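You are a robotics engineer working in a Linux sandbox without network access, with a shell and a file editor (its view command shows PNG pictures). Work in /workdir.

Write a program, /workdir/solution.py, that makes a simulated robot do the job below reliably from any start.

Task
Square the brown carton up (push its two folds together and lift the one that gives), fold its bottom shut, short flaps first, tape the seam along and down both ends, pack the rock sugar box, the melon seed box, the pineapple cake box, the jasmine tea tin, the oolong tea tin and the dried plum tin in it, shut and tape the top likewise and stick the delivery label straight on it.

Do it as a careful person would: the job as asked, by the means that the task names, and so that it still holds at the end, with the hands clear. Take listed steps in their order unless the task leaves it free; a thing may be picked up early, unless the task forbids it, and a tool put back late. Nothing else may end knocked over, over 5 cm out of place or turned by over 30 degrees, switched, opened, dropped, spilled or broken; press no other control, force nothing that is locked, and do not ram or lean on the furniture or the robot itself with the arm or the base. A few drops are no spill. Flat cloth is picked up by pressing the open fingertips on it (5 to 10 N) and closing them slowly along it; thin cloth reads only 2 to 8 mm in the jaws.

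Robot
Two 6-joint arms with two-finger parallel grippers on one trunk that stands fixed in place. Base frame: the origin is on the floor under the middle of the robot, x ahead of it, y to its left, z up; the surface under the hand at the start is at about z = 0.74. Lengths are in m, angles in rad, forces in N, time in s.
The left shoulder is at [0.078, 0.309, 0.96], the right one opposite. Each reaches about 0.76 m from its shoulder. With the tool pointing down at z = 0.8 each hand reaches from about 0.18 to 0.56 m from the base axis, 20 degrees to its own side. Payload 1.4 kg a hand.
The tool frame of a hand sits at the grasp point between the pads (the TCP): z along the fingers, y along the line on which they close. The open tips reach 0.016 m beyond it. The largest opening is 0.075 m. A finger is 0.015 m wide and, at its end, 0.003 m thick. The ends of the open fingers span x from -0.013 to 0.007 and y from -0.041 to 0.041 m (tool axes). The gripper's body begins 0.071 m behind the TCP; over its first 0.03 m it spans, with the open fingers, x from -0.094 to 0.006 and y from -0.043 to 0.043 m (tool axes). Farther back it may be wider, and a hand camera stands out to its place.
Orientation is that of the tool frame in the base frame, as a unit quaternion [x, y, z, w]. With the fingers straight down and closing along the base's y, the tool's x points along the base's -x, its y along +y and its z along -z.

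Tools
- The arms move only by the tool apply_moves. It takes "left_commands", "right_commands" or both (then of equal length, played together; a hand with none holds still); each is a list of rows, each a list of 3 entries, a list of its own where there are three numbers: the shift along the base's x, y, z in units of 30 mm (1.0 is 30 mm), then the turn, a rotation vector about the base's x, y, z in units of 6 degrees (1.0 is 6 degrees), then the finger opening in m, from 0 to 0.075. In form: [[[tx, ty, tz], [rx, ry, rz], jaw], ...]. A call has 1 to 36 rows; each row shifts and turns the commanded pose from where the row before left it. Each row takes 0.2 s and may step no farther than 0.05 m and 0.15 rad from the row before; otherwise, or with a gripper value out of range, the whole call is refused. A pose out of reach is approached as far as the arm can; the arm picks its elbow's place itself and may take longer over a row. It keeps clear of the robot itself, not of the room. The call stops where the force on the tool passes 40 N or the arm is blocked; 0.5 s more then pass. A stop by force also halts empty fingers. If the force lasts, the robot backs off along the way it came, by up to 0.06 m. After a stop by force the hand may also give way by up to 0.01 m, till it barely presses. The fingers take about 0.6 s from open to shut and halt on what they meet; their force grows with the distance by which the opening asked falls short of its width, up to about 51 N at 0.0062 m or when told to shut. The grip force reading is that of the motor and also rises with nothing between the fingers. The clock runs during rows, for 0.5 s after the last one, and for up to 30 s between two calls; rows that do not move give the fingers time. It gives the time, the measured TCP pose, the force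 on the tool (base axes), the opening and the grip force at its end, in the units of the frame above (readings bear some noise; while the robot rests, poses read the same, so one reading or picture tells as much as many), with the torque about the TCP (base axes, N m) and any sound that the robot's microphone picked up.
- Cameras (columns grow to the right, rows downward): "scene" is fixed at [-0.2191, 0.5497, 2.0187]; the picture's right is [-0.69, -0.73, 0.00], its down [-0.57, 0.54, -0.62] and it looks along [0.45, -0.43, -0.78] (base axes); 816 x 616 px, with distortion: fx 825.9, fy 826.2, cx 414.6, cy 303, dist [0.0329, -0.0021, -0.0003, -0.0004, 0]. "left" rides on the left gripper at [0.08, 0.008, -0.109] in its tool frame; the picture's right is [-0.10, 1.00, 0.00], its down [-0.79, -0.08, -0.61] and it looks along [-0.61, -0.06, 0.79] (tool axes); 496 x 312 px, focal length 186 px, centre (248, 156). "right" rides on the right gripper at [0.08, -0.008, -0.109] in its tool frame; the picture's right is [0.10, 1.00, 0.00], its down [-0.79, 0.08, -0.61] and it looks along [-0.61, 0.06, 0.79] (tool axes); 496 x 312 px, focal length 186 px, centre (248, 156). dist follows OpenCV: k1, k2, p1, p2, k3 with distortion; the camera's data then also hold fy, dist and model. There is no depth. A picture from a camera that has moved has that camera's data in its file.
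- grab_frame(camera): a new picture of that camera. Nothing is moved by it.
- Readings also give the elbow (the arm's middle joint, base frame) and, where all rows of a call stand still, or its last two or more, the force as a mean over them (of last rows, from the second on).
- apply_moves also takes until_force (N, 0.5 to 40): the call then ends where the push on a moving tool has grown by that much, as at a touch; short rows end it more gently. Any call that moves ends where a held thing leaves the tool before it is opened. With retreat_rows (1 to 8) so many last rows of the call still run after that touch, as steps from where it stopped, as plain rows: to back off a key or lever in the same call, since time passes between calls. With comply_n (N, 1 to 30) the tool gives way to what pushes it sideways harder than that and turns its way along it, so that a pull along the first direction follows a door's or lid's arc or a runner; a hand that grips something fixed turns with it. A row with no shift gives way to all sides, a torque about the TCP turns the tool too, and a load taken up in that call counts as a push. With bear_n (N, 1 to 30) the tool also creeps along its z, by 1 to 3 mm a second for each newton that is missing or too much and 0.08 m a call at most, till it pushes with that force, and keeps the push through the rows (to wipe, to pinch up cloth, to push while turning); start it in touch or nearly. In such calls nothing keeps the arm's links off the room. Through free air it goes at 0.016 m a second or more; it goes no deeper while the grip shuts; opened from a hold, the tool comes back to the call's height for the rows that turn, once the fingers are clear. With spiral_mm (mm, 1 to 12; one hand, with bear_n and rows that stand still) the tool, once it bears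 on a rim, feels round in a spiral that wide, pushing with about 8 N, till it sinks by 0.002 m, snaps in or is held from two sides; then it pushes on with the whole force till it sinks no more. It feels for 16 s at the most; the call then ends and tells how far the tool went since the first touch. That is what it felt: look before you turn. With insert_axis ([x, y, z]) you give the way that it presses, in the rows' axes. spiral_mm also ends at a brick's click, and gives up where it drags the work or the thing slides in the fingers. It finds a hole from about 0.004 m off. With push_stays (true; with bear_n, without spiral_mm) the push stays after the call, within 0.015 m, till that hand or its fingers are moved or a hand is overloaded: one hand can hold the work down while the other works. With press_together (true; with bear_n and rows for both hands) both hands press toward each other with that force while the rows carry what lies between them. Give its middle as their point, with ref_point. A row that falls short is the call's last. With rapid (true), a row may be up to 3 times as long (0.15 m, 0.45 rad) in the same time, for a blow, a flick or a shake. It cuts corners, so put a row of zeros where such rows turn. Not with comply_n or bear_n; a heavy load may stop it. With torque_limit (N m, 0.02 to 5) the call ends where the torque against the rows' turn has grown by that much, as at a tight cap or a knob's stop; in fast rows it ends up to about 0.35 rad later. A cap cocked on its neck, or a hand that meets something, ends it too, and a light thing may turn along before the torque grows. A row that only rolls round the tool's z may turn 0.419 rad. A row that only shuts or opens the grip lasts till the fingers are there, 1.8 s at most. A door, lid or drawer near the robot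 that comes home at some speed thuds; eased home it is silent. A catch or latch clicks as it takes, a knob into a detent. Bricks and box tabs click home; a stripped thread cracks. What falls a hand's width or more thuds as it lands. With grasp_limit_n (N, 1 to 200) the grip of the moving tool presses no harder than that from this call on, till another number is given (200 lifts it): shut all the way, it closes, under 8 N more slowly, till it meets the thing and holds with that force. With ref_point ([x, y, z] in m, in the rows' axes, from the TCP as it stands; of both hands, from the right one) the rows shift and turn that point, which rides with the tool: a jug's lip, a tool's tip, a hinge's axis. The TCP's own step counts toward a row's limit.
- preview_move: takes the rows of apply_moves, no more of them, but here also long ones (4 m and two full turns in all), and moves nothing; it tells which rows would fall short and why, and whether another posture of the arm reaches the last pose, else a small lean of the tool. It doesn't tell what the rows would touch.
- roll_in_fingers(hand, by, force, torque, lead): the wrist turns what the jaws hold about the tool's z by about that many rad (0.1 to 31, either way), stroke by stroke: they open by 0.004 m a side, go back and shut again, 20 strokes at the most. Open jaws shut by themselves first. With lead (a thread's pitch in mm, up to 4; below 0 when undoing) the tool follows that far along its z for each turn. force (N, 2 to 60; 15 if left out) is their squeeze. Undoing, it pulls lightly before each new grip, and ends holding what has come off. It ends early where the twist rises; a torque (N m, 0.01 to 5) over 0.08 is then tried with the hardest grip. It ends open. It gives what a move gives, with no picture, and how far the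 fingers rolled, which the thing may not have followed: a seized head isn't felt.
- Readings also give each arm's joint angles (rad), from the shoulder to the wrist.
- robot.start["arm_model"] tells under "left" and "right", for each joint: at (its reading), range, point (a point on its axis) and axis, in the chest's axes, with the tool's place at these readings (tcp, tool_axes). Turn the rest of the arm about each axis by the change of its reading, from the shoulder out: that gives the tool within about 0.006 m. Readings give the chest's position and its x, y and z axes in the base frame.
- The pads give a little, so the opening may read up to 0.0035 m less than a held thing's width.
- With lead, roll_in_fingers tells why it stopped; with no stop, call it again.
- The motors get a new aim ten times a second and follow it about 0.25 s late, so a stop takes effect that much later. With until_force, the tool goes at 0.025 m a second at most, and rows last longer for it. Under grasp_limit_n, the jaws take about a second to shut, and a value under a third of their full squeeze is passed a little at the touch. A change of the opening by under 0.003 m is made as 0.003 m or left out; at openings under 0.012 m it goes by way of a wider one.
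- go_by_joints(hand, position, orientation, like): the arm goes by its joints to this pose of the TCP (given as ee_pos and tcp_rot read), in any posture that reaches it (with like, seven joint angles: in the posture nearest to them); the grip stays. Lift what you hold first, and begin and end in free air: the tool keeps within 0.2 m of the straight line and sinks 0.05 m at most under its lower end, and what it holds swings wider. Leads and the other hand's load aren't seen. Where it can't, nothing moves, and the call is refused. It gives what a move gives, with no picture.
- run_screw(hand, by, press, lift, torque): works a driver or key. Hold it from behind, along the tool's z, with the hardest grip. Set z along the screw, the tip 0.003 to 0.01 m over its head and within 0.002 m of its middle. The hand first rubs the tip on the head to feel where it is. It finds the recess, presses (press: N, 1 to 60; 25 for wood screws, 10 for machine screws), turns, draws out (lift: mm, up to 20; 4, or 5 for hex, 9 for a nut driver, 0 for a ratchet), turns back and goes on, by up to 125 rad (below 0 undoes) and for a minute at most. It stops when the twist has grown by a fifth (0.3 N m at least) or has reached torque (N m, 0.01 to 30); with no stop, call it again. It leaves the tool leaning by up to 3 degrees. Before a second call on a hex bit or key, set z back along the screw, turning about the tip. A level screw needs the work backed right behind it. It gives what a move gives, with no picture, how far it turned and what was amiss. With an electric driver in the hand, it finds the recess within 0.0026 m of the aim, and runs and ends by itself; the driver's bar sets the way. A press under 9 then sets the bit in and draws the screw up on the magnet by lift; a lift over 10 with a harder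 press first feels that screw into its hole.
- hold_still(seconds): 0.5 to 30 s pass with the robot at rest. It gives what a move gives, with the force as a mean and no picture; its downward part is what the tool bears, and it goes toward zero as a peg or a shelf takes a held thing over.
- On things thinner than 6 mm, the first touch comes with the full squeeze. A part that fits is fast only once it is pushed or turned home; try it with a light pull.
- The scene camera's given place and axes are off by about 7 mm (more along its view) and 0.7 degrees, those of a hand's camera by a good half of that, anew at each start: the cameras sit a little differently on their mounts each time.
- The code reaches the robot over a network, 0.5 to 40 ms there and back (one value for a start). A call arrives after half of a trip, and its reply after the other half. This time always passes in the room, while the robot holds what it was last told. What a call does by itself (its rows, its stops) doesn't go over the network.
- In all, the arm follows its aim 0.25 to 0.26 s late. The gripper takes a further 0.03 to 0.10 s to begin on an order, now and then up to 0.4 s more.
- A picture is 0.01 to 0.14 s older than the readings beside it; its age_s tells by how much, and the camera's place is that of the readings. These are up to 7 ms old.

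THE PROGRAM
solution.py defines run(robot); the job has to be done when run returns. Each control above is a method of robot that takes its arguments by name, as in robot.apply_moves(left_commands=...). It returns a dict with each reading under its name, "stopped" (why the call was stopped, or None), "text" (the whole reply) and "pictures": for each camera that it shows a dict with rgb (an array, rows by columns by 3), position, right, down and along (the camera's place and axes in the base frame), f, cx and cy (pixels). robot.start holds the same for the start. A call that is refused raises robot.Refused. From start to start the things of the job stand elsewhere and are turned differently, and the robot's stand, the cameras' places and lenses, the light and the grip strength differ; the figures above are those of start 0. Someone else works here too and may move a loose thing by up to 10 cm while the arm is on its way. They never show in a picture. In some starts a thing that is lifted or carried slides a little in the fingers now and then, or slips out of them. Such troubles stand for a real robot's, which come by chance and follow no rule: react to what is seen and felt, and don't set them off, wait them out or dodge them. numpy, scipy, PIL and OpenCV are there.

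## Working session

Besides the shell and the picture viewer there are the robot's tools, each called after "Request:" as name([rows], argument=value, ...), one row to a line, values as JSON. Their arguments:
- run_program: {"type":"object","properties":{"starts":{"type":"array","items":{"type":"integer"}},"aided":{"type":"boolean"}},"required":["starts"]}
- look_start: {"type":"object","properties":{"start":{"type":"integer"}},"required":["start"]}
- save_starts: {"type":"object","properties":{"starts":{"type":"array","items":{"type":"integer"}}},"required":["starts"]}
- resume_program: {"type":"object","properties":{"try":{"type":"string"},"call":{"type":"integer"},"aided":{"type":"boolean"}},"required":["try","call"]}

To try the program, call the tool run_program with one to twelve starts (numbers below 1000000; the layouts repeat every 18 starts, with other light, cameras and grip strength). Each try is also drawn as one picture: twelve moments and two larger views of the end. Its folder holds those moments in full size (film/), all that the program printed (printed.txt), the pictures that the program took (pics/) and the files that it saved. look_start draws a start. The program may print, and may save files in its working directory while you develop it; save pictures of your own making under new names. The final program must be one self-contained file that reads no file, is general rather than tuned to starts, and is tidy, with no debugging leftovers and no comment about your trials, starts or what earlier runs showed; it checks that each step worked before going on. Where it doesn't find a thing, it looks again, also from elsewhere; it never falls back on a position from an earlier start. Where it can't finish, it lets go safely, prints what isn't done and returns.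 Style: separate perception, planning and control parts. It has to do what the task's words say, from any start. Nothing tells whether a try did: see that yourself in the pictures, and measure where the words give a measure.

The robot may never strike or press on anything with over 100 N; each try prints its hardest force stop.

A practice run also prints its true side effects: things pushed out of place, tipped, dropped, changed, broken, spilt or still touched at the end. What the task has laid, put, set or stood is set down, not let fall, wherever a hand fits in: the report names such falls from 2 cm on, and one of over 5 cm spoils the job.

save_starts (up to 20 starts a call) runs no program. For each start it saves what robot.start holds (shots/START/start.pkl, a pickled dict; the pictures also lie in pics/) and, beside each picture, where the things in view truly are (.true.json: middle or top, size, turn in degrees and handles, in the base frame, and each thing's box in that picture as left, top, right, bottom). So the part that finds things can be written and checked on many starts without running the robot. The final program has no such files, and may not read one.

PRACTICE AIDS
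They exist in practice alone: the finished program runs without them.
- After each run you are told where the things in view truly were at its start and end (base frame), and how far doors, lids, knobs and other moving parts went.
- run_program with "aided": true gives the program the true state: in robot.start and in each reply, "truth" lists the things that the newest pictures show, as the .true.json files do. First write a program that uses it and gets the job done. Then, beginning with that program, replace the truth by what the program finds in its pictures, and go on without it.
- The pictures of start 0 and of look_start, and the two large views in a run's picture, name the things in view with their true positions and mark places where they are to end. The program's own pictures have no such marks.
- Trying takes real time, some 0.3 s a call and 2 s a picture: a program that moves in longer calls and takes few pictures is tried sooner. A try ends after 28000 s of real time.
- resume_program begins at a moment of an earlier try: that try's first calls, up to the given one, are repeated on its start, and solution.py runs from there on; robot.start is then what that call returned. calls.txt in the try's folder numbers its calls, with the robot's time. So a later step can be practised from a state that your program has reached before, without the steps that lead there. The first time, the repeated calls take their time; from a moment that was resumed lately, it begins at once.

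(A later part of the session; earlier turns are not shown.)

```bash
cd /workdir; cat src/g_control.py; cat src/h_work.py
```

```text
# ======================================================================================
# Control
# ======================================================================================

FULL_GRIP = 200     # this limit lifts the limit on the grip
LEAST_AIMS = JOINT_MIN + vec(0.01, 0.01, 0.3, 0.01, 0.01, 0.01)     # the elbow is never quite stretched


class Slipped(Trouble):
    """A held thing has left the fingers."""


class FellShort(Trouble):
    """An arm could not take a pose that it was told to."""


class Arms:
    """Moves the two arms through waypoints and keeps the newest readings."""

    def __init__(self, robot):
        self.robot = robot
        self.reply = robot.start
        self.arm = {hand: Arm(hand) for hand in SIDE}
        self.load = {hand: None for hand in SIDE}
        self.command = {hand: (*self.read_pose(hand), self.width(hand)) for hand in SIDE}
        self.grip_limit = dict.fromkeys(SIDE, FULL_GRIP)
        self.sounds = []

    # ---- readings

    def read_pose(self, hand):
        return vec(*self.reply[hand + '_ee_pos']), Rotation.from_quat(self.reply[hand + '_tcp_rot']).as_matrix()

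    def pose(self, hand):
        return self.arm[hand].pose(self.joints(hand))

    def tip(self, hand):
        p, R = self.pose(hand)
        return p + R @ TIP

    def joints(self, hand):
        return np.delete(vec(*self.reply[hand + '_joint angles']), 2)

    def width(self, hand):
        return self.reply[hand + '_width']

    def force(self, hand):
        """The force that the tool exerts, beyond carrying its load."""
        felt = vec(*self.reply.get(hand + '_mean force', self.reply[hand + '_ft_force']))
        return -felt - (self.load[hand].weight * Z if self.load[hand] else 0)

    def balls(self, hand):
        return self.arm[hand].balls(self.joints(hand), self.width(hand), self.load[hand])

    def here(self, hand, **changes):
        return replace(Waypoint(*self.pose(hand), self.command[hand][2]), **changes)

    def picture(self, camera):
        reply = self.robot.grab_frame(camera=camera)
        self.reply = {**self.reply, **reply}
        return reply['pictures'][camera]

    def heard(self, sound):
        """Whether this sound came since the last time of asking."""
        found = any(sound in line for line in self.sounds)
        self.sounds = [line for line in self.sounds if sound not in line]
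        return found

    # ---- rows

    def _call(self, method, **arguments):
        try:
            self.reply = getattr(self.robot, method)(**arguments)
        except self.robot.Refused as refusal:
            raise Trouble(f'move refused: {refusal}') from None
        self.sounds += [line for line in self.reply['text'].split('\n') if 'heard' in line]
        return self.reply

    def _play(self, paths):
        """Send commanded poses (p, R, jaw), one a row; the shorter path waits at its end."""
        length = max(map(len, paths.values()))
        paths = {hand: path + path[-1:] * (length - len(path)) for hand, path in paths.items()}
        for first in range(0, length, 36):
            commands = {}
            for hand, path in paths.items():
                part = [self.command[hand]] + path[first:first + 36]
                commands[hand + '_commands'] = [
                    [((b[0] - a[0]) / 0.03).tolist(), (np.degrees(to_rotvec(b[1] @ a[1].T)) / 6).tolist(),
                     float(np.clip(b[2], 0, OPEN))] for a, b in zip(part, part[1:])]
            reply = self._call('apply_moves', **commands)
            for hand, path in paths.items():
                self.command[hand] = path[min(first + 36, length) - 1]
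            if reply['stopped']:
                self.command = {hand: (*self.read_pose(hand), self.command[hand][2]) for hand in SIDE}
                raise (Slipped if 'left the tool' in reply['stopped'] else Trouble)(reply['stopped'].split(';')[0])
            if 'out of reach' in reply['text']:
                for hand in paths:
                    self._restart(hand)
                raise FellShort('a pose is out of reach')

    def _restart(self, hand):
        """Make the commanded pose the present one."""
        self.command[hand] = (*self.read_pose(hand), self.command[hand][2])
        with contextlib.suppress(Trouble):
            self._call('go_by_joints', hand=hand, position=self.reply[hand + '_ee_pos'],
                       orientation=self.reply[hand + '_tcp_rot'], like=self.reply[hand + '_joint angles'])

    def _command_for(self, hand, waypoint):
        q, room = self.arm[hand].aims(waypoint, self.load[hand])
        if room < -0.08:
            raise Trouble(f'a pose is out of reach of the {hand} arm')
        return (*ideal_pose(hand, np.clip(q, LEAST_AIMS, JOINT_MAX - 0.01)), waypoint.jaw)

    @staticmethod
    def _rows_needed(a, b, speed):
        return max(norm(b[0] - a[0]) / min(0.2 * speed, 0.045),
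                   norm(to_rotvec(b[1] @ a[1].T)) / min(0.8 * speed, 0.135))

    # ---- moves

    def follow(self, speed=0.1, rows=1, **chains):
        """Take one hand, or both in step, along straight lines through their waypoints."""
        last = dict(self.command)
        paths = {hand: [] for hand in chains}
        for i in range(max(map(len, chains.values()))):
            goals = {hand: self._command_for(hand, chain[min(i, len(chain) - 1)]) for hand, chain in chains.items()}
            count = max(rows, *(math.ceil(self._rows_needed(last[hand], goals[hand], speed)) for hand in chains))
            for hand, (p, R, jaw) in goals.items():
                p0, R0, jaw0 = last[hand]
                w = to_rotvec(R @ R0.T)
                paths[hand] += [(p0 + (p - p0) * t, from_rotvec(w * t) @ R0, jaw)
                                for t in np.arange(1, count + 1) / count]
                last[hand] = (p, R, jaw)
        self._play(paths)

    def go(self, hand, *waypoints, speed=0.1, rows=1):
        self.follow(speed, rows, **{hand: waypoints})

    def by_joints(self, hand, postures, jaw, speed):
        """Move through joint postures, evenly in the joints between them."""
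        path, last = [], self.command[hand]
        for a, b in zip(postures, postures[1:]):
            t = 0.0
            while t < 1:
                step = 1 - t
                while True:
                    command = self._command_for(hand, Waypoint(*self.arm[hand].pose(a + (b - a) * (t + step)), jaw))
                    if max(self._rows_needed(last, command, speed), np.abs(b - a).max() * step / 0.17) <= 1 or step < 1e-3:
                        break
                    step *= 0.8
                path.append(command)
                last, t = command, t + step + 1e-9
        self._play({hand: path})

    def settle(self, goals, level=False):
        """Take out what friction leaves of the hands' errors; hands that slide a thing keep their pressure on it."""
        for _ in range(3 + level):
            shifts = {hand: goal.p - self.pose(hand)[0] for hand, goal in goals.items()}
            spins = {hand: to_rotvec(goal.R @ self.pose(hand)[1].T) for hand, goal in goals.items()}
            if level:
                spread = unit(goals[LEFT].p - goals[RIGHT].p) if len(goals) == 2 else NONE
                squeeze = sum(SIDE[hand] * shifts[hand] for hand in goals) @ spread / 2 * spread
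                shifts = {hand: at_height(shifts[hand] - SIDE[hand] * squeeze, 0) for hand in goals}
                spins = {hand: spins[hand] * Z * (len(goals) == 1) for hand in goals}
            shift, spin = (max(map(norm, errors.values())) for errors in (shifts, spins))
            if shift < 0.002 + 0.001 * level and spin < 0.02 or shift > 0.03 or spin > 0.13:
                return
            commands = {hand: [(p + 0.8 * shifts[hand], from_rotvec(0.8 * spins[hand]) @ R, jaw)]
                        for hand, (p, R, jaw) in self.command.items() if hand in goals}
            for hand, ((p, R, _),) in commands.items():
                q = ideal_joints(hand, p, R)[0]
                if (q < LEAST_AIMS).any() or (q > JOINT_MAX).any():
                    return
            self._play(commands)

    def limit_grip(self, hand, force=FULL_GRIP):
        if force != self.grip_limit[hand]:
            self._call('apply_moves', grasp_limit_n=force, **{hand + '_commands': [[[0, 0, 0], [0, 0, 0], self.command[hand][2]]]})
            self.grip_limit[hand] = force

    def grip(self, hand, jaw):
        """Open or shut the fingers where they are; returns the opening reached."""
        self._play({hand: [(*self.command[hand][:2], jaw)] * 3})
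        return self.width(hand)

    def relax(self, *hands):
        """Stop pushing, without moving."""
        self.follow(0.15, 2, **{hand: [self.here(hand)] for hand in hands})

    def wait(self, seconds):
        self._call('hold_still', seconds=seconds)


class Eyes:
    """Takes pictures, balances their colours and marks where the robot stands in them."""

    def __init__(self, arms):
        self.arms = arms
        self.calibration = Calibration()
        self.gains = {camera: [] for camera in (LEFT, RIGHT, SCENE)}

    def adopt(self, calibration):
        self.calibration, self.arms.arm = calibration, calibration.arm

    def shoot(self, camera):
        arms = self.arms
        shot = Shot(camera, View.of(arms.picture(camera)), None if camera == SCENE else arms.joints(camera))
        view = self.calibration.view(shot)
        for hand in SIDE:
            if hand == camera:
                view.hide_own_hand(*arms.pose(hand), arms.width(hand))
            else:
                view.hide_balls(arms.balls(hand))
        for part in (HEAD, MAST, TRUNK):
            view.hide(part.corners(), 4)
        gains = table_gains(view)
        if gains is not None and len(self.gains[camera]) < 9:
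            self.gains[camera].append(gains)
        if self.gains[camera]:
            view.rgb *= np.median(self.gains[camera], axis=0)
        return shot

    def look(self, camera):
        return self.calibration.view(self.shoot(camera))


# ======================================================================================
# The job: looking and getting about
# ======================================================================================

MIDDLE = vec(0.39, -0.14, TABLE)        # where both hands work well on the carton
NAMES = ['carton', 'gun', 'feeder'] + [good.name for good in GOODS]
BEFORE_LOOKING = [standing_block(vec(0.5, -0.1), (0.9, 1.6, 0.09)), standing_block(vec(0.9, -0.3), (0.5, 1.2, 0.33)),
                  standing_block(vec(0.6, -0.9), (0.9, 0.5, 0.17))]


class Workplace:
    """The robot with what it knows of the things around it."""

    def __init__(self, robot):
        self.arms = Arms(robot)
        self.eyes = Eyes(self.arms)
        self.things, self.packed = {}, []
        self.shapes = []        # those that the carton has gone through since it was last seen
        self.table, self.fixtures, self.gun_home = None, BEFORE_LOOKING, None
        scene = View.of(robot.start['pictures'][SCENE])
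        self.scene_camera = scene.position
        self.parked = {hand: parking_posture(self.arms.arm[hand], scene, self.fixtures) for hand in SIDE}

    @property
    def carton(self):
        return self.things['carton']

    def others(self, *names):
        return [thing for name, thing in self.things.items() if name not in names]

    def space(self, hand, *without, extra=(), alone=False):
        """What a hand has to keep clear of, leaving out the named things."""
        return Space(self.arms.arm[hand], blocks_of([*self.others(*without), *extra]) + self.fixtures,
                     None if alone else self.arms.balls(OTHER[hand]), self.arms.load[hand])

    def travel_to(self, hand, q, jaw, *without):
        def go(speed):
            self.arms.by_joints(hand, plan_travel(self.space(hand, *without), self.arms.joints(hand), q, jaw), jaw, speed)

        try:
            go(0.22)
        except FellShort:
            go(0.1)

    def travel(self, hand, waypoint, *without):
        self.travel_to(hand, self.arms.arm[hand].joints(waypoint.p, waypoint.R)[0], waypoint.jaw, *without)

    def park(self, *hands):
        for hand in hands or SIDE:
            if norm(self.arms.joints(hand) - self.parked[hand]) > 0.15:
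                self.travel_to(hand, self.parked[hand], self.arms.command[hand][2])

    def planner(self, name='carton', *without):
        """A planner for work on the named thing that begins with the arms parked."""
        return Planner(self.arms.arm, self.parked, self.arms.load,
                       blocks_of(self.others(name, *without)) + self.fixtures, self.table)

    def perform(self, legs, name='carton'):
        """Go through the legs of a manoeuvre, checking after each that the hands did as planned."""
        arms, felt = self.arms, dict.fromkeys(SIDE, 0.0)
        for leg in legs:
            if leg.after and name == 'carton':
                self.shapes += [self.carton, *passing(self.carton, leg.after)]
            chains = {hand: [w.shifted(felt[hand] * Z) for w in chain] for hand, chain in leg.chains.items()}
            ends = {hand: chain[-1] for hand, chain in chains.items()}
            try:
                if leg.speed:
                    arms.follow(leg.speed, leg.rows, **chains)
            except FellShort:
                arms.follow(leg.speed, 4, **{hand: [replace(w, force=0.8 * w.force)] for hand, w in ends.items()})
            if leg.exact or leg.level:
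                arms.settle(ends, leg.level)
            for hand, waypoint in ends.items():
                if not leg.speed:
                    self.travel(hand, waypoint)
                if norm(arms.pose(hand)[0] - waypoint.p) > leg.slack:
                    raise Trouble(f'the {hand} hand is not where it should be')
                if leg.width and not leg.width[0] < arms.width(hand) < leg.width[1]:
                    raise Slipped(f'the {hand} hand does not hold what it should')
                if leg.feels:
                    p, R = arms.pose(hand)
                    felt[hand] += (p + R @ waypoint.R.T @ (waypoint.point - waypoint.p) - waypoint.point)[2]
            if leg.sound and not arms.heard(leg.sound):
                raise Trouble('the tape does not come off the roll')
            if leg.opens and self.lies_flat():
                raise Trouble('the carton has not given')
            if leg.hold:
                arms.wait(leg.hold)
            if leg.after:
                self.things[name] = leg.after

    def manoeuvre(self, options, what, name='carton', floor=0.0):
        legs, _ = self.planner(name).choose(options, self.things[name], floor)
        if legs is None:
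            raise NoRoom(f'no way to {what}')
        self.perform(legs, name)

    def inspect(self, *guesses, looks=1):
        """See how the carton stands: as believed or as one of the guesses. Both hands must be free."""
        carton, others, views = self.things['carton'], self.others('carton'), []
        target = carton.hull().middle
        for hand in (RIGHT, LEFT):
            self.park(OTHER[hand])
            q = watching(self.space(hand), target, self.scene_camera, self.arms.joints(hand))
            self.travel_to(hand, self.parked[hand] if q is None else q, OPEN)
            views += [self.eyes.look(hand), self.eyes.look(SCENE)]
            found = find_carton([carton, *guesses], views, others) if len(views) >= 2 * looks else None
            if found is not None:
                self.things['carton'], self.shapes = found, []
                self.park(hand)
                return found
        raise Trouble('the carton is not to be seen as it should be')

    def lies_flat(self):
        """Whether the carton is seen to lie flat, from where the cameras are."""
        views = [self.eyes.look(SCENE), self.eyes.look(RIGHT)]
        return isinstance(find_carton([self.carton, self.carton.flattened()], views, self.others('carton')), FlatCarton)

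    def shoot_from(self, hand, q):
        self.travel_to(hand, q, OPEN)
        return self.eyes.shoot(hand)

    def find(self, name, hand, from_here=False):
        """Find a thing anew with a free hand's camera and the scene camera, and failing that from elsewhere."""
        thing, others, views = self.things[name], self.others(name), []
        target = thing.place + 0.03 * Z
        first = None if from_here else watching(self.space(hand), target, self.scene_camera, self.arms.joints(hand))
        for turn_of_looking in range(4):
            if turn_of_looking:
                self.park(hand)
                hand = OTHER[hand] if self.arms.load[OTHER[hand]] is None else hand
                views.append(self.eyes.look(SCENE))
                first = next(reversed(varied_viewpoints(self.space(hand), [target] * turn_of_looking)), None)
            if first is not None:
                self.travel_to(hand, first, OPEN)
            views += [self.eyes.look(hand)] + [self.eyes.look(SCENE) for _ in range(not turn_of_looking)]
            found = find_again(thing, views, others) or turn_of_looking and find_fallen(thing, views, others)
            if found:
                self.things[name] = found
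                return found
        raise Trouble(f'the {name} is not to be seen')

    def views_of(self, spots, facing=Z):
        """Views of spots on a face, one after the other: the scene camera's, then those of the free hands."""
        self.park()
        yield self.eyes.look(SCENE)
        options = facing_viewpoints({hand: self.space(hand) for hand in SIDE}, spots, facing, self.others())
        for hand, q in options[:1] + options[len(options) // 3:][:1]:
            self.travel_to(hand, q, OPEN)
            view = self.eyes.look(hand)
            self.park(hand)
            yield view

    def is_there(self, good):
        """Whether the top of a good, or the label, shows its colour where it is believed to be."""
        spots = good.top_spots()
        shares = (colour_share(view, spots, good.colour, self.others()) for view in self.views_of(spots))
        return any(share is not None and share > 0.25 for share in shares)

    def refresh(self):
        """Notice, in a picture of the whole table, which things have been moved."""
        view = self.eyes.look(SCENE)
        for name, thing in list(self.things.items()):
            outline = Outline(view, thing.solids() + hiding(self.others(name)), 3)
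            if name != 'carton' and len(outline.pixels) > 10 and outline.share() < SURE:
                self.things[name] = find_again(thing, [view], self.others(name)) or thing
                if self.things[name] is thing:
                    with contextlib.suppress(Trouble):
                        self.find(name, LEFT if thing.place[1] > 0 else RIGHT)
                    self.park()

    def draw_back(self, hand):
        """Stop pushing, and draw the hand with what it holds back from whatever it is at."""
        arms = self.arms
        arms.relax(hand)
        for _ in range(2):
            space, here = self.space(hand), arms.here(hand)
            if space.clearance(arms.joints(hand), arms.width(hand)) < 0.02:
                ways = [[here.shifted(t * way) for t in (0.3, 0.6, 1)] for up in (0.07, 0.12, 0.2, 0.03)
                        for way in (up * Z, up * Z - 0.04 * here.R[:, 2], -up * here.R[:, 2])]
                with contextlib.suppress(Trouble):
                    return arms.go(hand, *max(ways, key=lambda way: sum(min(0.3, merit(space, [w], True)) for w in way)),
                                   speed=0.06)

    def back_off(self, hand):
        """Let go, and draw the hand back."""
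        arms = self.arms
        arms.load[hand] = None
        if arms.command[hand][2] == 0 and arms.width(hand) > 0.001:
            arms.go(hand, arms.here(hand, jaw=min(OPEN, arms.width(hand) + 0.02)), speed=0.03, rows=6)
        self.draw_back(hand)
        arms.limit_grip(hand)

    def attempt(self, step, *arguments, tries=4):
        """Do a step; after trouble, draw back, look again and go on from what is seen."""
        for left in reversed(range(tries)):
            try:
                if left < tries - 1:
                    self.recover()
                return step(*arguments)
            except Trouble as trouble:
                if not left:
                    raise
                print(f'Trying again: {trouble}.')

    def free_hands(self):
        for hand in SIDE:
            self.back_off(hand)

    def recover(self):
        self.arms.relax(*SIDE)
        self.free_hands()
        self.park()
        if self.things:
            self.refresh()
            self.inspect(*self.shapes, looks=2 if self.shapes else 1)

    def survey(self):
        """Find all the things, and learn how the arms and cameras truly stand."""
        self.park()
        shots = [self.eyes.shoot(SCENE)]
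        views = [shots[0].view]
        known = find_on_table(views, {})
        if 'carton' not in known:
            raise Trouble('the carton is not to be seen')
        carton = known['carton'].place
        goods = np.mean([known[g.name].place for g in GOODS if g.name in known] + [carton + vec(0.05, 0.33, 0)], axis=0)
        gun = known['gun'].place if 'gun' in known else carton + vec(0.04, -0.33, 0)
        feeder = known['feeder'].place if 'feeder' in known else carton + vec(0.22, 0.1, 0)
        between = (goods + carton) / 2
        targets = {LEFT: [goods, between, goods - 0.1 * X, (goods + feeder) / 2, between, goods + 0.1 * X, between, carton] + [goods] * 2,
                   RIGHT: [gun, (gun + carton) / 2, gun, (feeder + carton) / 2, carton] + [between, goods, between] * 2}
        for hand in SIDE:
            shots += [self.shoot_from(hand, q) for q in varied_viewpoints(self.space(hand), targets[hand])]
            self.park(hand)
        for _ in range(2):
            calibration, known, agreed = calibrate(shots, known, views[0])
            views = [calibration.view(shot) for shot in shots]
            known = find_on_table(views, confirmed(known, views))
        if min(agreed[hand] for hand in SIDE) < 4 or not agreed[SCENE]:
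            raise Trouble('the cameras do not agree with each other')
        missing = [name for name in NAMES if name not in known]
        if missing:
            raise Trouble('not to be seen: ' + ', '.join(missing))
        self.eyes.adopt(calibration)
        self.things, self.table = known, TableMap(views, known.values())
        self.fixtures = self.table.blocks()
        touches = [*self.touch_table(LEFT, goods, MIDDLE, between), *self.touch_table(RIGHT, between, MIDDLE, gun)]
        calibration, self.things, _ = calibrate(shots, known, views[0], touches)
        self.eyes.adopt(calibration)
        self.gun_home = self.things['gun']

    def touch_table(self, hand, *targets):
        """Bear on the table near each target; yields the hand with its joint readings there."""
        for touch in table_touches(self.space(hand), self.table, targets):
            above = touch.shifted(0.05 * Z, force=NONE)
            self.travel(hand, above)
            with contextlib.suppress(Trouble):
                self.perform([move(hand, above.shifted(-0.04 * Z), touch.shifted(-0.004 * Z), rows=4)])
                yield hand, self.arms.joints(hand)
            self.arms.go(hand, above.shifted(-0.045 * Z), above, rows=2)
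        self.park(hand)
```

```bash
cd /workdir; ls runs | tail -15; cat runs/120_start64/log.txt | cut -c1-400 | tail -50; cat src/f3_tape.py
```

```text
118_start70
118_start71
119_start65
120_start64
120_start65
120_start66
120_start68
120_start71
120_start72
120_start73
120_start74
120_start75
120_start76
120_start77
120_start78
   7 [ 535 -154  792] y-62 t90 sh90 B 90 90 90 90 T 92 86 44 34 l e[3 2 0] F[-2  1 -2]
   8 [ 535 -154  792] y-62 t90 sh90 B 90 90 90 90 T 92 87 44 49 l e[4 3 0] F[-2  0 -2]
   9 [ 535 -153  792] y-62 t90 sh90 B 90 90 90 90 T 92 88 44 64 l e[ 4  2 -1] F[-1  0 -4]
   10 [ 534 -152  792] y-61 t90 sh90 B 90 90 90 90 T 92 89 44 79 l e[ 4  1 -2] F[ 1 -1 -4]
   11 [ 535 -152  792] y-62 t90 sh90 B 90 90 90 90 T 92 87 44 50 l e[3 1 1] F[ 0  0 -1]
   13 [ 535 -152  792] y-62 t90 sh90 B 90 90 90 90 T 92 87 44 45 l e[ 0 -1 -1] F[0 1 1]
   saw [ 398 -224  793] y-61 sh90 92 86 45 45 | true [ 535 -152  792] y-62 t90 sh90 B 90 90 90 90 T 92 87 44 45
   3 [ 502 -106  792] y-54 t90 sh90 B 90 90 90 90 T 92 87 44 44 l e[ 4 -4 11] F[ 2 -5 -2] r e[0 4 3] F[-6  6 -1]
   saw [ 375 -196  793] y-54 sh90 89 86 45 45 | true [ 501 -105  792] y-54 t90 sh90 B 90 90 90 90 T 92 87 44 44
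   3 [ 501 -105  792] y-54 t90 sh90 B 90 90 90 90 T 92 87 44 44 r e[1 1 0] F[0 0 0]
   4 [ 501 -105  792] y-54 t90 sh90 B 90 90 90 90 T 92 90 90 90 l e[-4  7 -6] F[ -1   1 -12]
   5 [ 501 -105  792] y-54 t90 sh90 B 90 90 90 90 T 92 90 90 90 l e[-5  6 -6] F[  1   0 -12] r e[-3  6 -5] F[-1  1  0]
   6 [ 501 -105  792] y-54 t90 sh90 B 90 90 90 90 T 92 90 90 90 r e[-3  4 -7] F[ 0  2 -8]
   9 [ 501 -105  792] y-54 t90 sh90 B 90 90 90 90 T 92 90 90 90 r e[-1  2 -8] F[ 1  1 -5]
   short: ['left hand out of reach, approached as far as the arm can: row 14 (row 14: the arm would meet the other arm; short by 0.003 m and 0.017 rad)']
   short: ['left hand out of reach, approached as far as the arm can: row 1 (row 1: the arm would meet the other arm; short by 0.005 m and 0.017 rad)']
   at leg 11 of 17 [ 501 -105  792] y-54 t90 sh90 B 90 90 90 90 T 92 90 90 90 [-1.  5. -4.] 0.0
Trying again: a pose is out of reach.
   recover at call 873 [ 501 -105  792] y-54 t90 sh90 B 90 90 90 90 T 92 90 90 90
   short: ['right hand out of reach, approached as far as the arm can: row 2 (row 2: the arm would meet the other arm; short by 0.004 m and 0.0 rad)']
Trying again: a pose is out of reach.
   recover at call 876 [ 501 -105  792] y-54 t90 sh90 B 90 90 90 90 T 92 90 90 90
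   saw [ 374 -194  793] y-54 sh90 90 90 90 90 | true [ 501 -105  792] y-54 t90 sh90 B 90 90 90 90 T 92 90 90 90
   3 [ 501 -105  792] y-54 t90 sh90 B 90 90 90 90 T 92 90 90 90 r e[ 1 -1 -1] F[1 0 1]
   4 [ 501 -105  792] y-54 t90 sh90 B 90 90 90 90 T 92 90 90 90 l e[-3  6 -6] F[ -1   0 -12]
   9 [ 501 -105  792] y-54 t90 sh90 B 90 90 90 90 T 92 90 90 90 r e[ 1 -1 -5] F[-1  1 -5]
   short: ['right hand out of reach, approached as far as the arm can: row 9 (row 9: the arm would meet the other arm; short by 0.005 m and 0.0 rad)']
   short: ['left hand out of reach, approached as far as the arm can: row 15 (row 15: the arm would meet the other arm; short by 0.01 m and 0.035 rad)']
   short: ['left hand out of reach, approached as far as the arm can: row 2 (row 2: the arm would meet the other arm; short by 0.013 m and 0.035 rad)']
   at leg 11 of 17 [ 501 -105  792] y-54 t90 sh90 B 90 90 90 90 T 92 90 90 90 [-1.  4. -4.] 0.0
Trying again: a pose is out of reach.
   recover at call 943 [ 501 -105  792] y-54 t90 sh90 B 90 90 90 90 T 92 90 90 90
   saw [ 374 -194  793] y-54 sh90 90 90 90 90 | true [ 501 -105  792] y-54 t90 sh90 B 90 90 90 90 T 92 90 90 90
   3 [ 501 -105  792] y-54 t90 sh90 B 90 90 90 90 T 92 90 90 90 r e[ 2 -2  0] F[0 0 0]
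   4 [ 501 -105  792] y-54 t90 sh90 B 90 90 90 90 T 92 90 90 90 l e[-2  7 -7] F[  0   0 -12]
   9 [ 501 -105  792] y-54 t90 sh90 B 90 90 90 90 T 92 90 90 90 r e[-1 -3 -6] F[ 1  0 -7]
   short: ['left hand out of reach, approached as far as the arm can: row 15 (row 15: the arm would meet the other arm; short by 0.011 m and 0.035 rad)']
   short: ['left hand out of reach, approached as far as the arm can: row 2 (row 2: the arm would meet the other arm; short by 0.013 m and 0.035 rad)']
   at leg 11 of 17 [ 501 -105  792] y-54 t90 sh90 B 90 90 90 90 T 92 90 90 90 [-1.  6. -4.] 0.0
Trying again: a pose is out of reach.
   recover at call 1010 [ 501 -105  792] y-54 t90 sh90 B 90 90 90 90 T 92 90 90 90
   saw [ 374 -194  793] y-54 sh90 90 90 90 90 | true [ 501 -105  792] y-54 t90 sh90 B 90 90 90 90 T 92 90 90 90
   3 [ 501 -105  792] y-54 t90 sh90 B 90 90 90 90 T 92 90 90 90 r e[1 0 1] F[ 1  0 -1]
   4 [ 501 -105  792] y-54 t90 sh90 B 90 90 90 90 T 92 90 90 90 l e[-4  6 -7] F[  0  -1 -11]
   9 [ 501 -105  792] y-54 t90 sh90 B 90 90 90 90 T 92 90 90 90 r e[ 3 -2 -6] F[ 0  0 -5]
   short: ['right hand out of reach, approached as far as the arm can: row 9 (row 9: the arm would meet the other arm; short by 0.008 m and 0.017 rad)']
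   short: ['left hand out of reach, approached as far as the arm can: row 15 (row 15: the arm would meet the other arm; short by 0.008 m and 0.017 rad)']
   short: ['left hand out of reach, approached as far as the arm can: row 2 (row 2: the arm would meet the other arm; short by 0.007 m and 0.017 rad)']
   at leg 11 of 17 [ 501 -105  792] y-54 t90 sh90 B 90 90 90 90 T 92 90 90 90 [-1.  6. -4.] 0.0
TROUBLE in 8 a pose is out of reach | perform:2681 < manoeuvre:2707 < lay_tape:3104 < tape:3119 call 1078
# ======================================================================================
# Planning: the tape gun
# ======================================================================================

GUN_WEIGHT, GUN_BALANCE = 4.3, vec(0.03, 0.005, 0)
GUN_BALLS = np.array([[*(GUN_ROLL + 0.026 * heading(a)), 0.03] for a in range(0, 360, 60)]
                     + [[u, -0.0185, 0, 0.016] for u in (-0.14, -0.115, -0.09)]
                     + [[0.105, -0.02, 0, 0.029], [0.128, -0.037, 0, 0.026]])
ROLLER_RADIUS, HANDLE_WIDTH = 0.011, (0.015, 0.026)


@dataclass
class GunGrip:
    """How the right hand holds the gun: the pose of the tool in the gun's frame."""
    p: np.ndarray
    R: np.ndarray

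    def load(self):
        return Load(GUN_WEIGHT, (GUN_BALANCE - self.p) @ self.R,
                    np.column_stack([(GUN_BALLS[:, :3] - self.p) @ self.R, GUN_BALLS[:, 3]]))

    def waypoint(self, p, R, **details):
        """The hand's waypoint for a pose of the gun."""
        return Waypoint(p + R @ self.p, R @ self.R, **details)

    def roller(self, p, R):
        """Where the roller is at a pose of the tool."""
        return p + R @ self.R.T @ (GUN_ROLLER - self.p)

    def rolling(self, roller, onward, rise, force=NONE):
        """Waypoint for the roller's place, the level way that it goes and the handle's angle above that way."""
        head, side = -cos(rise) * onward - sin(rise) * Z, np.cross(Z, onward)
        R = np.column_stack([head, np.cross(side, head), side])
        return self.waypoint(roller - R @ GUN_ROLLER, R, force=force, point=roller)


# For taping, the hand's camera has to be on the side of the gun's head.
TAPING_GRIP = GunGrip(vec(-0.046, -0.0185, -0.008), aim(180, 100))


def taking_gun(gun):
    """Ways to grip the gun for taping; the jaws may turn it a little as they shut."""
    for spin in (0, 6, 12):
        grasp = TAPING_GRIP.waypoint(*gun.pose(), jaw=0.06)
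        after = replace(gun, yaw=gun.yaw + spin, place=at_height(grasp.p + turn(Z, spin) @ (gun.place - grasp.p), TABLE))
        grasp = riding(grasp, gun, after)
        yield [reach(RIGHT, grasp.shifted(0.085 * Z)), move(RIGHT, grasp.shifted(0.012 * Z), exact=True),
               move(RIGHT, grasp, speed=0.03, exact=True),
               move(RIGHT, replace(grasp, jaw=0), rows=5, width=HANDLE_WIDTH, after=after)]


def nudging_gun(gun, goal):
    """Ways to slide the gun over the table by its handle. To get farther out, the hand leans over."""
    way = between(gun, goal)
    holds = ((60, -0.058), (46, -0.055), (75, -0.085), (60, -0.125), (90, -0.125), (105, -0.135), (125, -0.135))
    for lean, (pitch, hold), flip in itertools.product((0, 15, -15, 30, -30), holds, (0, 180)):
        R = turn(Z, gun.yaw) @ turn(X, -lean) @ aim(0, pitch, flip)
        grasp = Waypoint(gun.handle(hold) + abs(lean) / 7000 * Z, R, 0.05)
        end = riding(grasp, gun, goal)
        yield [reach(RIGHT, grasp.shifted(0.08 * Z)), move(RIGHT, grasp, exact=True),
               move(RIGHT, replace(grasp, jaw=0), rows=4, width=(HANDLE_WIDTH[0], HANDLE_WIDTH[1] + abs(lean) / 2000)),
               move(RIGHT, *(replace(riding(grasp, gun, g), jaw=0, force=Z) for g in way), speed=0.05, rows=2, exact=True,
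                    after=goal),
               release(RIGHT, end), move(RIGHT, end.shifted(0.08 * Z))]


def drawing_gun(gun, goal):
    """Ways to draw the gun over the table, without turning it, by a fingertip that bears on the middle of its roll."""
    for pitch, swing in itertools.product((62, GRIPPING_PITCH), (0, 25, -25)):
        def at(g, bear=0.0, up=0.0, drag=0.0):
            point = g.solids()[0].middle + (GUN_LEVEL + up) * Z
            return replace(pressing(point, turn(Z, swing) @ outward(RIGHT, point, pitch), 0),
                           force=drag * unit(goal.place - gun.place) - bear * Z)

        yield [reach(RIGHT, at(gun, up=0.07)), move(RIGHT, at(gun, up=0.01), exact=True), move(RIGHT, at(gun, 9), rows=3),
               move(RIGHT, *(at(g, 9, drag=5.5) for g in between(gun, goal)), speed=0.05, rows=2, after=goal),
               move(RIGHT, at(goal, 4), at(goal), at(goal, up=0.07), rows=3)]


def sliding_gun(planner, ways, gun, goal, enough=0.1):
    """The legs of one of the ways from gun to goal, if there is room for it; else None."""
    def room(*places):
        return min(planner.room_for(*blocks_of(places)), *(planner.table.room_at(g.place)[0] - 0.055 for g in places))

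    if room(*between(gun, goal)[1:]) < min(enough * 0.02, room(gun)):
        return None
    return planner.choose(ways(gun, goal), gun, enough, max(enough, 0.4))[0]


def gun_toward(planner, gun, goal):
    """The legs that slide the gun to a goal or, from an awkward place, a part of the way."""
    def by_handle(start):
        stops = [replace(start, place=start.place + share * (goal.place - start.place) + aside * Y,
                         yaw=start.yaw + share * wrap(goal.yaw - start.yaw))
                 for share in (0.7, 0.4) for aside in (0, 0.05, 0.1)]
        return next(filter(None, (sliding_gun(planner, nudging_gun, start, stop) for stop in [moved_to(start, goal), *stops])), None)

    def by_roll():
        stops = [replace(gun, place=vec(x, y, TABLE)) for x in np.arange(0.32, 0.6, 0.04) for y in np.arange(-0.56, -0.3, 0.04)]
        for stop in sorted(stops, key=lambda stop: norm(stop.place - gun.place) + norm(stop.place - goal.place - 0.1 * Y)):
            legs = norm(stop.place - gun.place) > 0.03 and sliding_gun(planner, drawing_gun, gun, stop)
            if legs and by_handle(stop):
                return legs
        raise NoRoom('no way to move the tape gun')

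    return by_handle(gun) or by_roll()


def gun_staging(planner, gun):
    """The nearest place of the gun in which it can be gripped for taping."""
    places = [replace(gun, place=gun.place + vec(x, y, 0), yaw=gun.yaw + spin) for spin in range(0, 91, 10)
              for x in np.arange(-0.12, 0.07, 0.03) for y in np.arange(-0.06, 0.1, 0.03)]
    places.sort(key=lambda place: norm(place.place - gun.place) + 0.002 * (place.yaw - gun.yaw))
    for enough in (0.4, 0.15):
        for place in places:
            if planner.choose(taking_gun(place), place, enough)[0] and (
                    place is places[0] or sliding_gun(planner, nudging_gun, gun, place, enough)):
                return gun if place is places[0] else place
    raise Trouble('no way to take the tape gun')


ROLLER_END = HALF_LENGTH + BOARD / 2 + ROLLER_RADIUS     # where the roller is when it bears on an end wall


def on_seam(carton, onward=0.0, across=0.0, up=0.0):
    """A point given from the middle of the shut flaps; onward is the way of taping, from right to left."""
    return carton.top() + 0.0008 * Z - onward * carton.along + across * carton.across + up * Z


def roller_at(carton, onward, up, rise, forward=0.0, down=0.0):
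    """Waypoint that has the gun's roller in line with the seam, and pushes with it."""
    return TAPING_GRIP.rolling(on_seam(carton, onward, 0, up), -carton.along, rise, -forward * carton.along - down * Z)


def on_flaps(carton, up, push, jaw=0.05, against=0.0):
    """Waypoint that has a left finger over each long flap, and pushes down and against the way of taping."""
    pitch = GRIPPING_PITCH - np.interp(up, [0.02, 0.09], [0, 18])
    return fingertip(on_seam(carton, 0.05, 0, up), aim(carton.yaw, pitch), against * carton.along - push * Z, jaw)


def shutting(carton):
    """The legs that press both long flaps shut; the fingers stay wide apart while the gap between the flaps is."""
    closing = [(0.005, 0), (0.005, 6)] if carton.is_shut() else [(0.04, 1, OPEN), (0.025, 6, OPEN), (0.015, 9, 0.06)]
    return [reach(LEFT, on_flaps(carton, 0.09, 0, OPEN)), move(LEFT, on_flaps(carton, 0.068, 0, OPEN), rows=3, exact=True),
            move(LEFT, *(on_flaps(carton, *stage) for stage in closing), on_flaps(carton, 0.005, 12), rows=4, slack=0.018,
                 after=carton.with_flaps(**SHUT))]


def taping(carton, sound=None):
    """Ways to lay the tape up the right end, along the top and down the left end, and to cut it.

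    The left hand holds the flaps shut and steadies the carton. The soft arm can't keep the roller bearing round an
    edge, so the roller is lifted over each; it feels the height of the top before it goes down the left end.
    """
    def along_top(places, rise, forward=1, down=7):
        return [roller_at(carton, onward, ROLLER_RADIUS, rise, forward, down) for onward in places]

    def at_end(beyond, up, rise, back=0.0):
        return roller_at(carton, ROLLER_END + beyond, up, rise, -back)

    beginning = [
        reach(RIGHT, roller_at(carton, -ROLLER_END - 0.035, 0.03, 100)),
        move(RIGHT, roller_at(carton, -ROLLER_END - 0.02, -0.05, 100), exact=True),
        *shutting(carton),
        both(*({LEFT: on_flaps(carton, 0.005, 12, against=max(0, push - 2.5)),
                RIGHT: roller_at(carton, -ROLLER_END, up, 100, push)} for up, push in (
            (-0.05, 0), (-0.05, 6), (-0.05, 6), (-0.032, 6), (-0.014, 6), (-0.002, 5), (0.008, 1))), rows=4, sound=sound),
        move(RIGHT, roller_at(carton, -ROLLER_END, 0.026, 95), roller_at(carton, -0.1, 0.023, 90),
             *along_top([-0.1], 85, 0), *along_top((-0.075, -0.05), 80), rows=4, sound=sound),
        move(LEFT, on_flaps(carton, 0.007, 0), on_flaps(carton, 0.05, 0).shifted(-0.03 * carton.along), rows=3)]
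    for swing, low in itertools.product((48, 36, 60), (30, 38)):
        def aside(push, up=0.0):
            return pressing(on_seam(carton, 0.02, 0.064, up), aim(carton.yaw - min(swing, 48), 42), push)

        def brace(push, up=0.0, against=0.0):
            spot = pressing(on_seam(carton, 0.03, 0.049, up), aim(carton.yaw - swing, GRIPPING_PITCH - 200 * up), push)
            return replace(spot, force=spot.force - against * carton.along)

        stages = [{LEFT: brace(12, 0, 0.4 * push), RIGHT: at_end(0, up, low, push)}
                  for up, push in ((-0.015, 2.5), (-0.016, 5.8), (-0.029, 5.8), (-0.044, 5.8), (-0.058, 5.8))]
        yield [
            *beginning, move(LEFT, aside(0, 0.04), aside(0), aside(7), rows=4),
            move(RIGHT, *along_top((-0.025, 0, 0.025, 0.05), 75), *along_top([0.07], 62), *along_top([0.082], 45, 0, 6),
                 rows=4, sound=sound, feels=True),
            move(RIGHT, *along_top([0.101], 45, 0.5, 5.5), at_end(-0.016, 0.018, 43), at_end(0.026, 0.022, low),
                 at_end(0.024, -0.016, low), rows=4),
            move(LEFT, aside(0), aside(0, 0.015), brace(0, 0.015), brace(0), brace(12), rows=3),
            both(*stages[:2], rows=4, slack=0.025), both(*stages[2:], rows=4, slack=0.025, sound=sound),
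            move(RIGHT, *(at_end(0, -0.058, rise, 4) for rise in (44, 50, 55, 60)), rows=4),
            both({LEFT: brace(12), RIGHT: at_end(0.025, -0.052, 52)}, rows=4),
            move(LEFT, brace(0), brace(0, 0.04).shifted(0.025 * carton.across), rows=3)]
```

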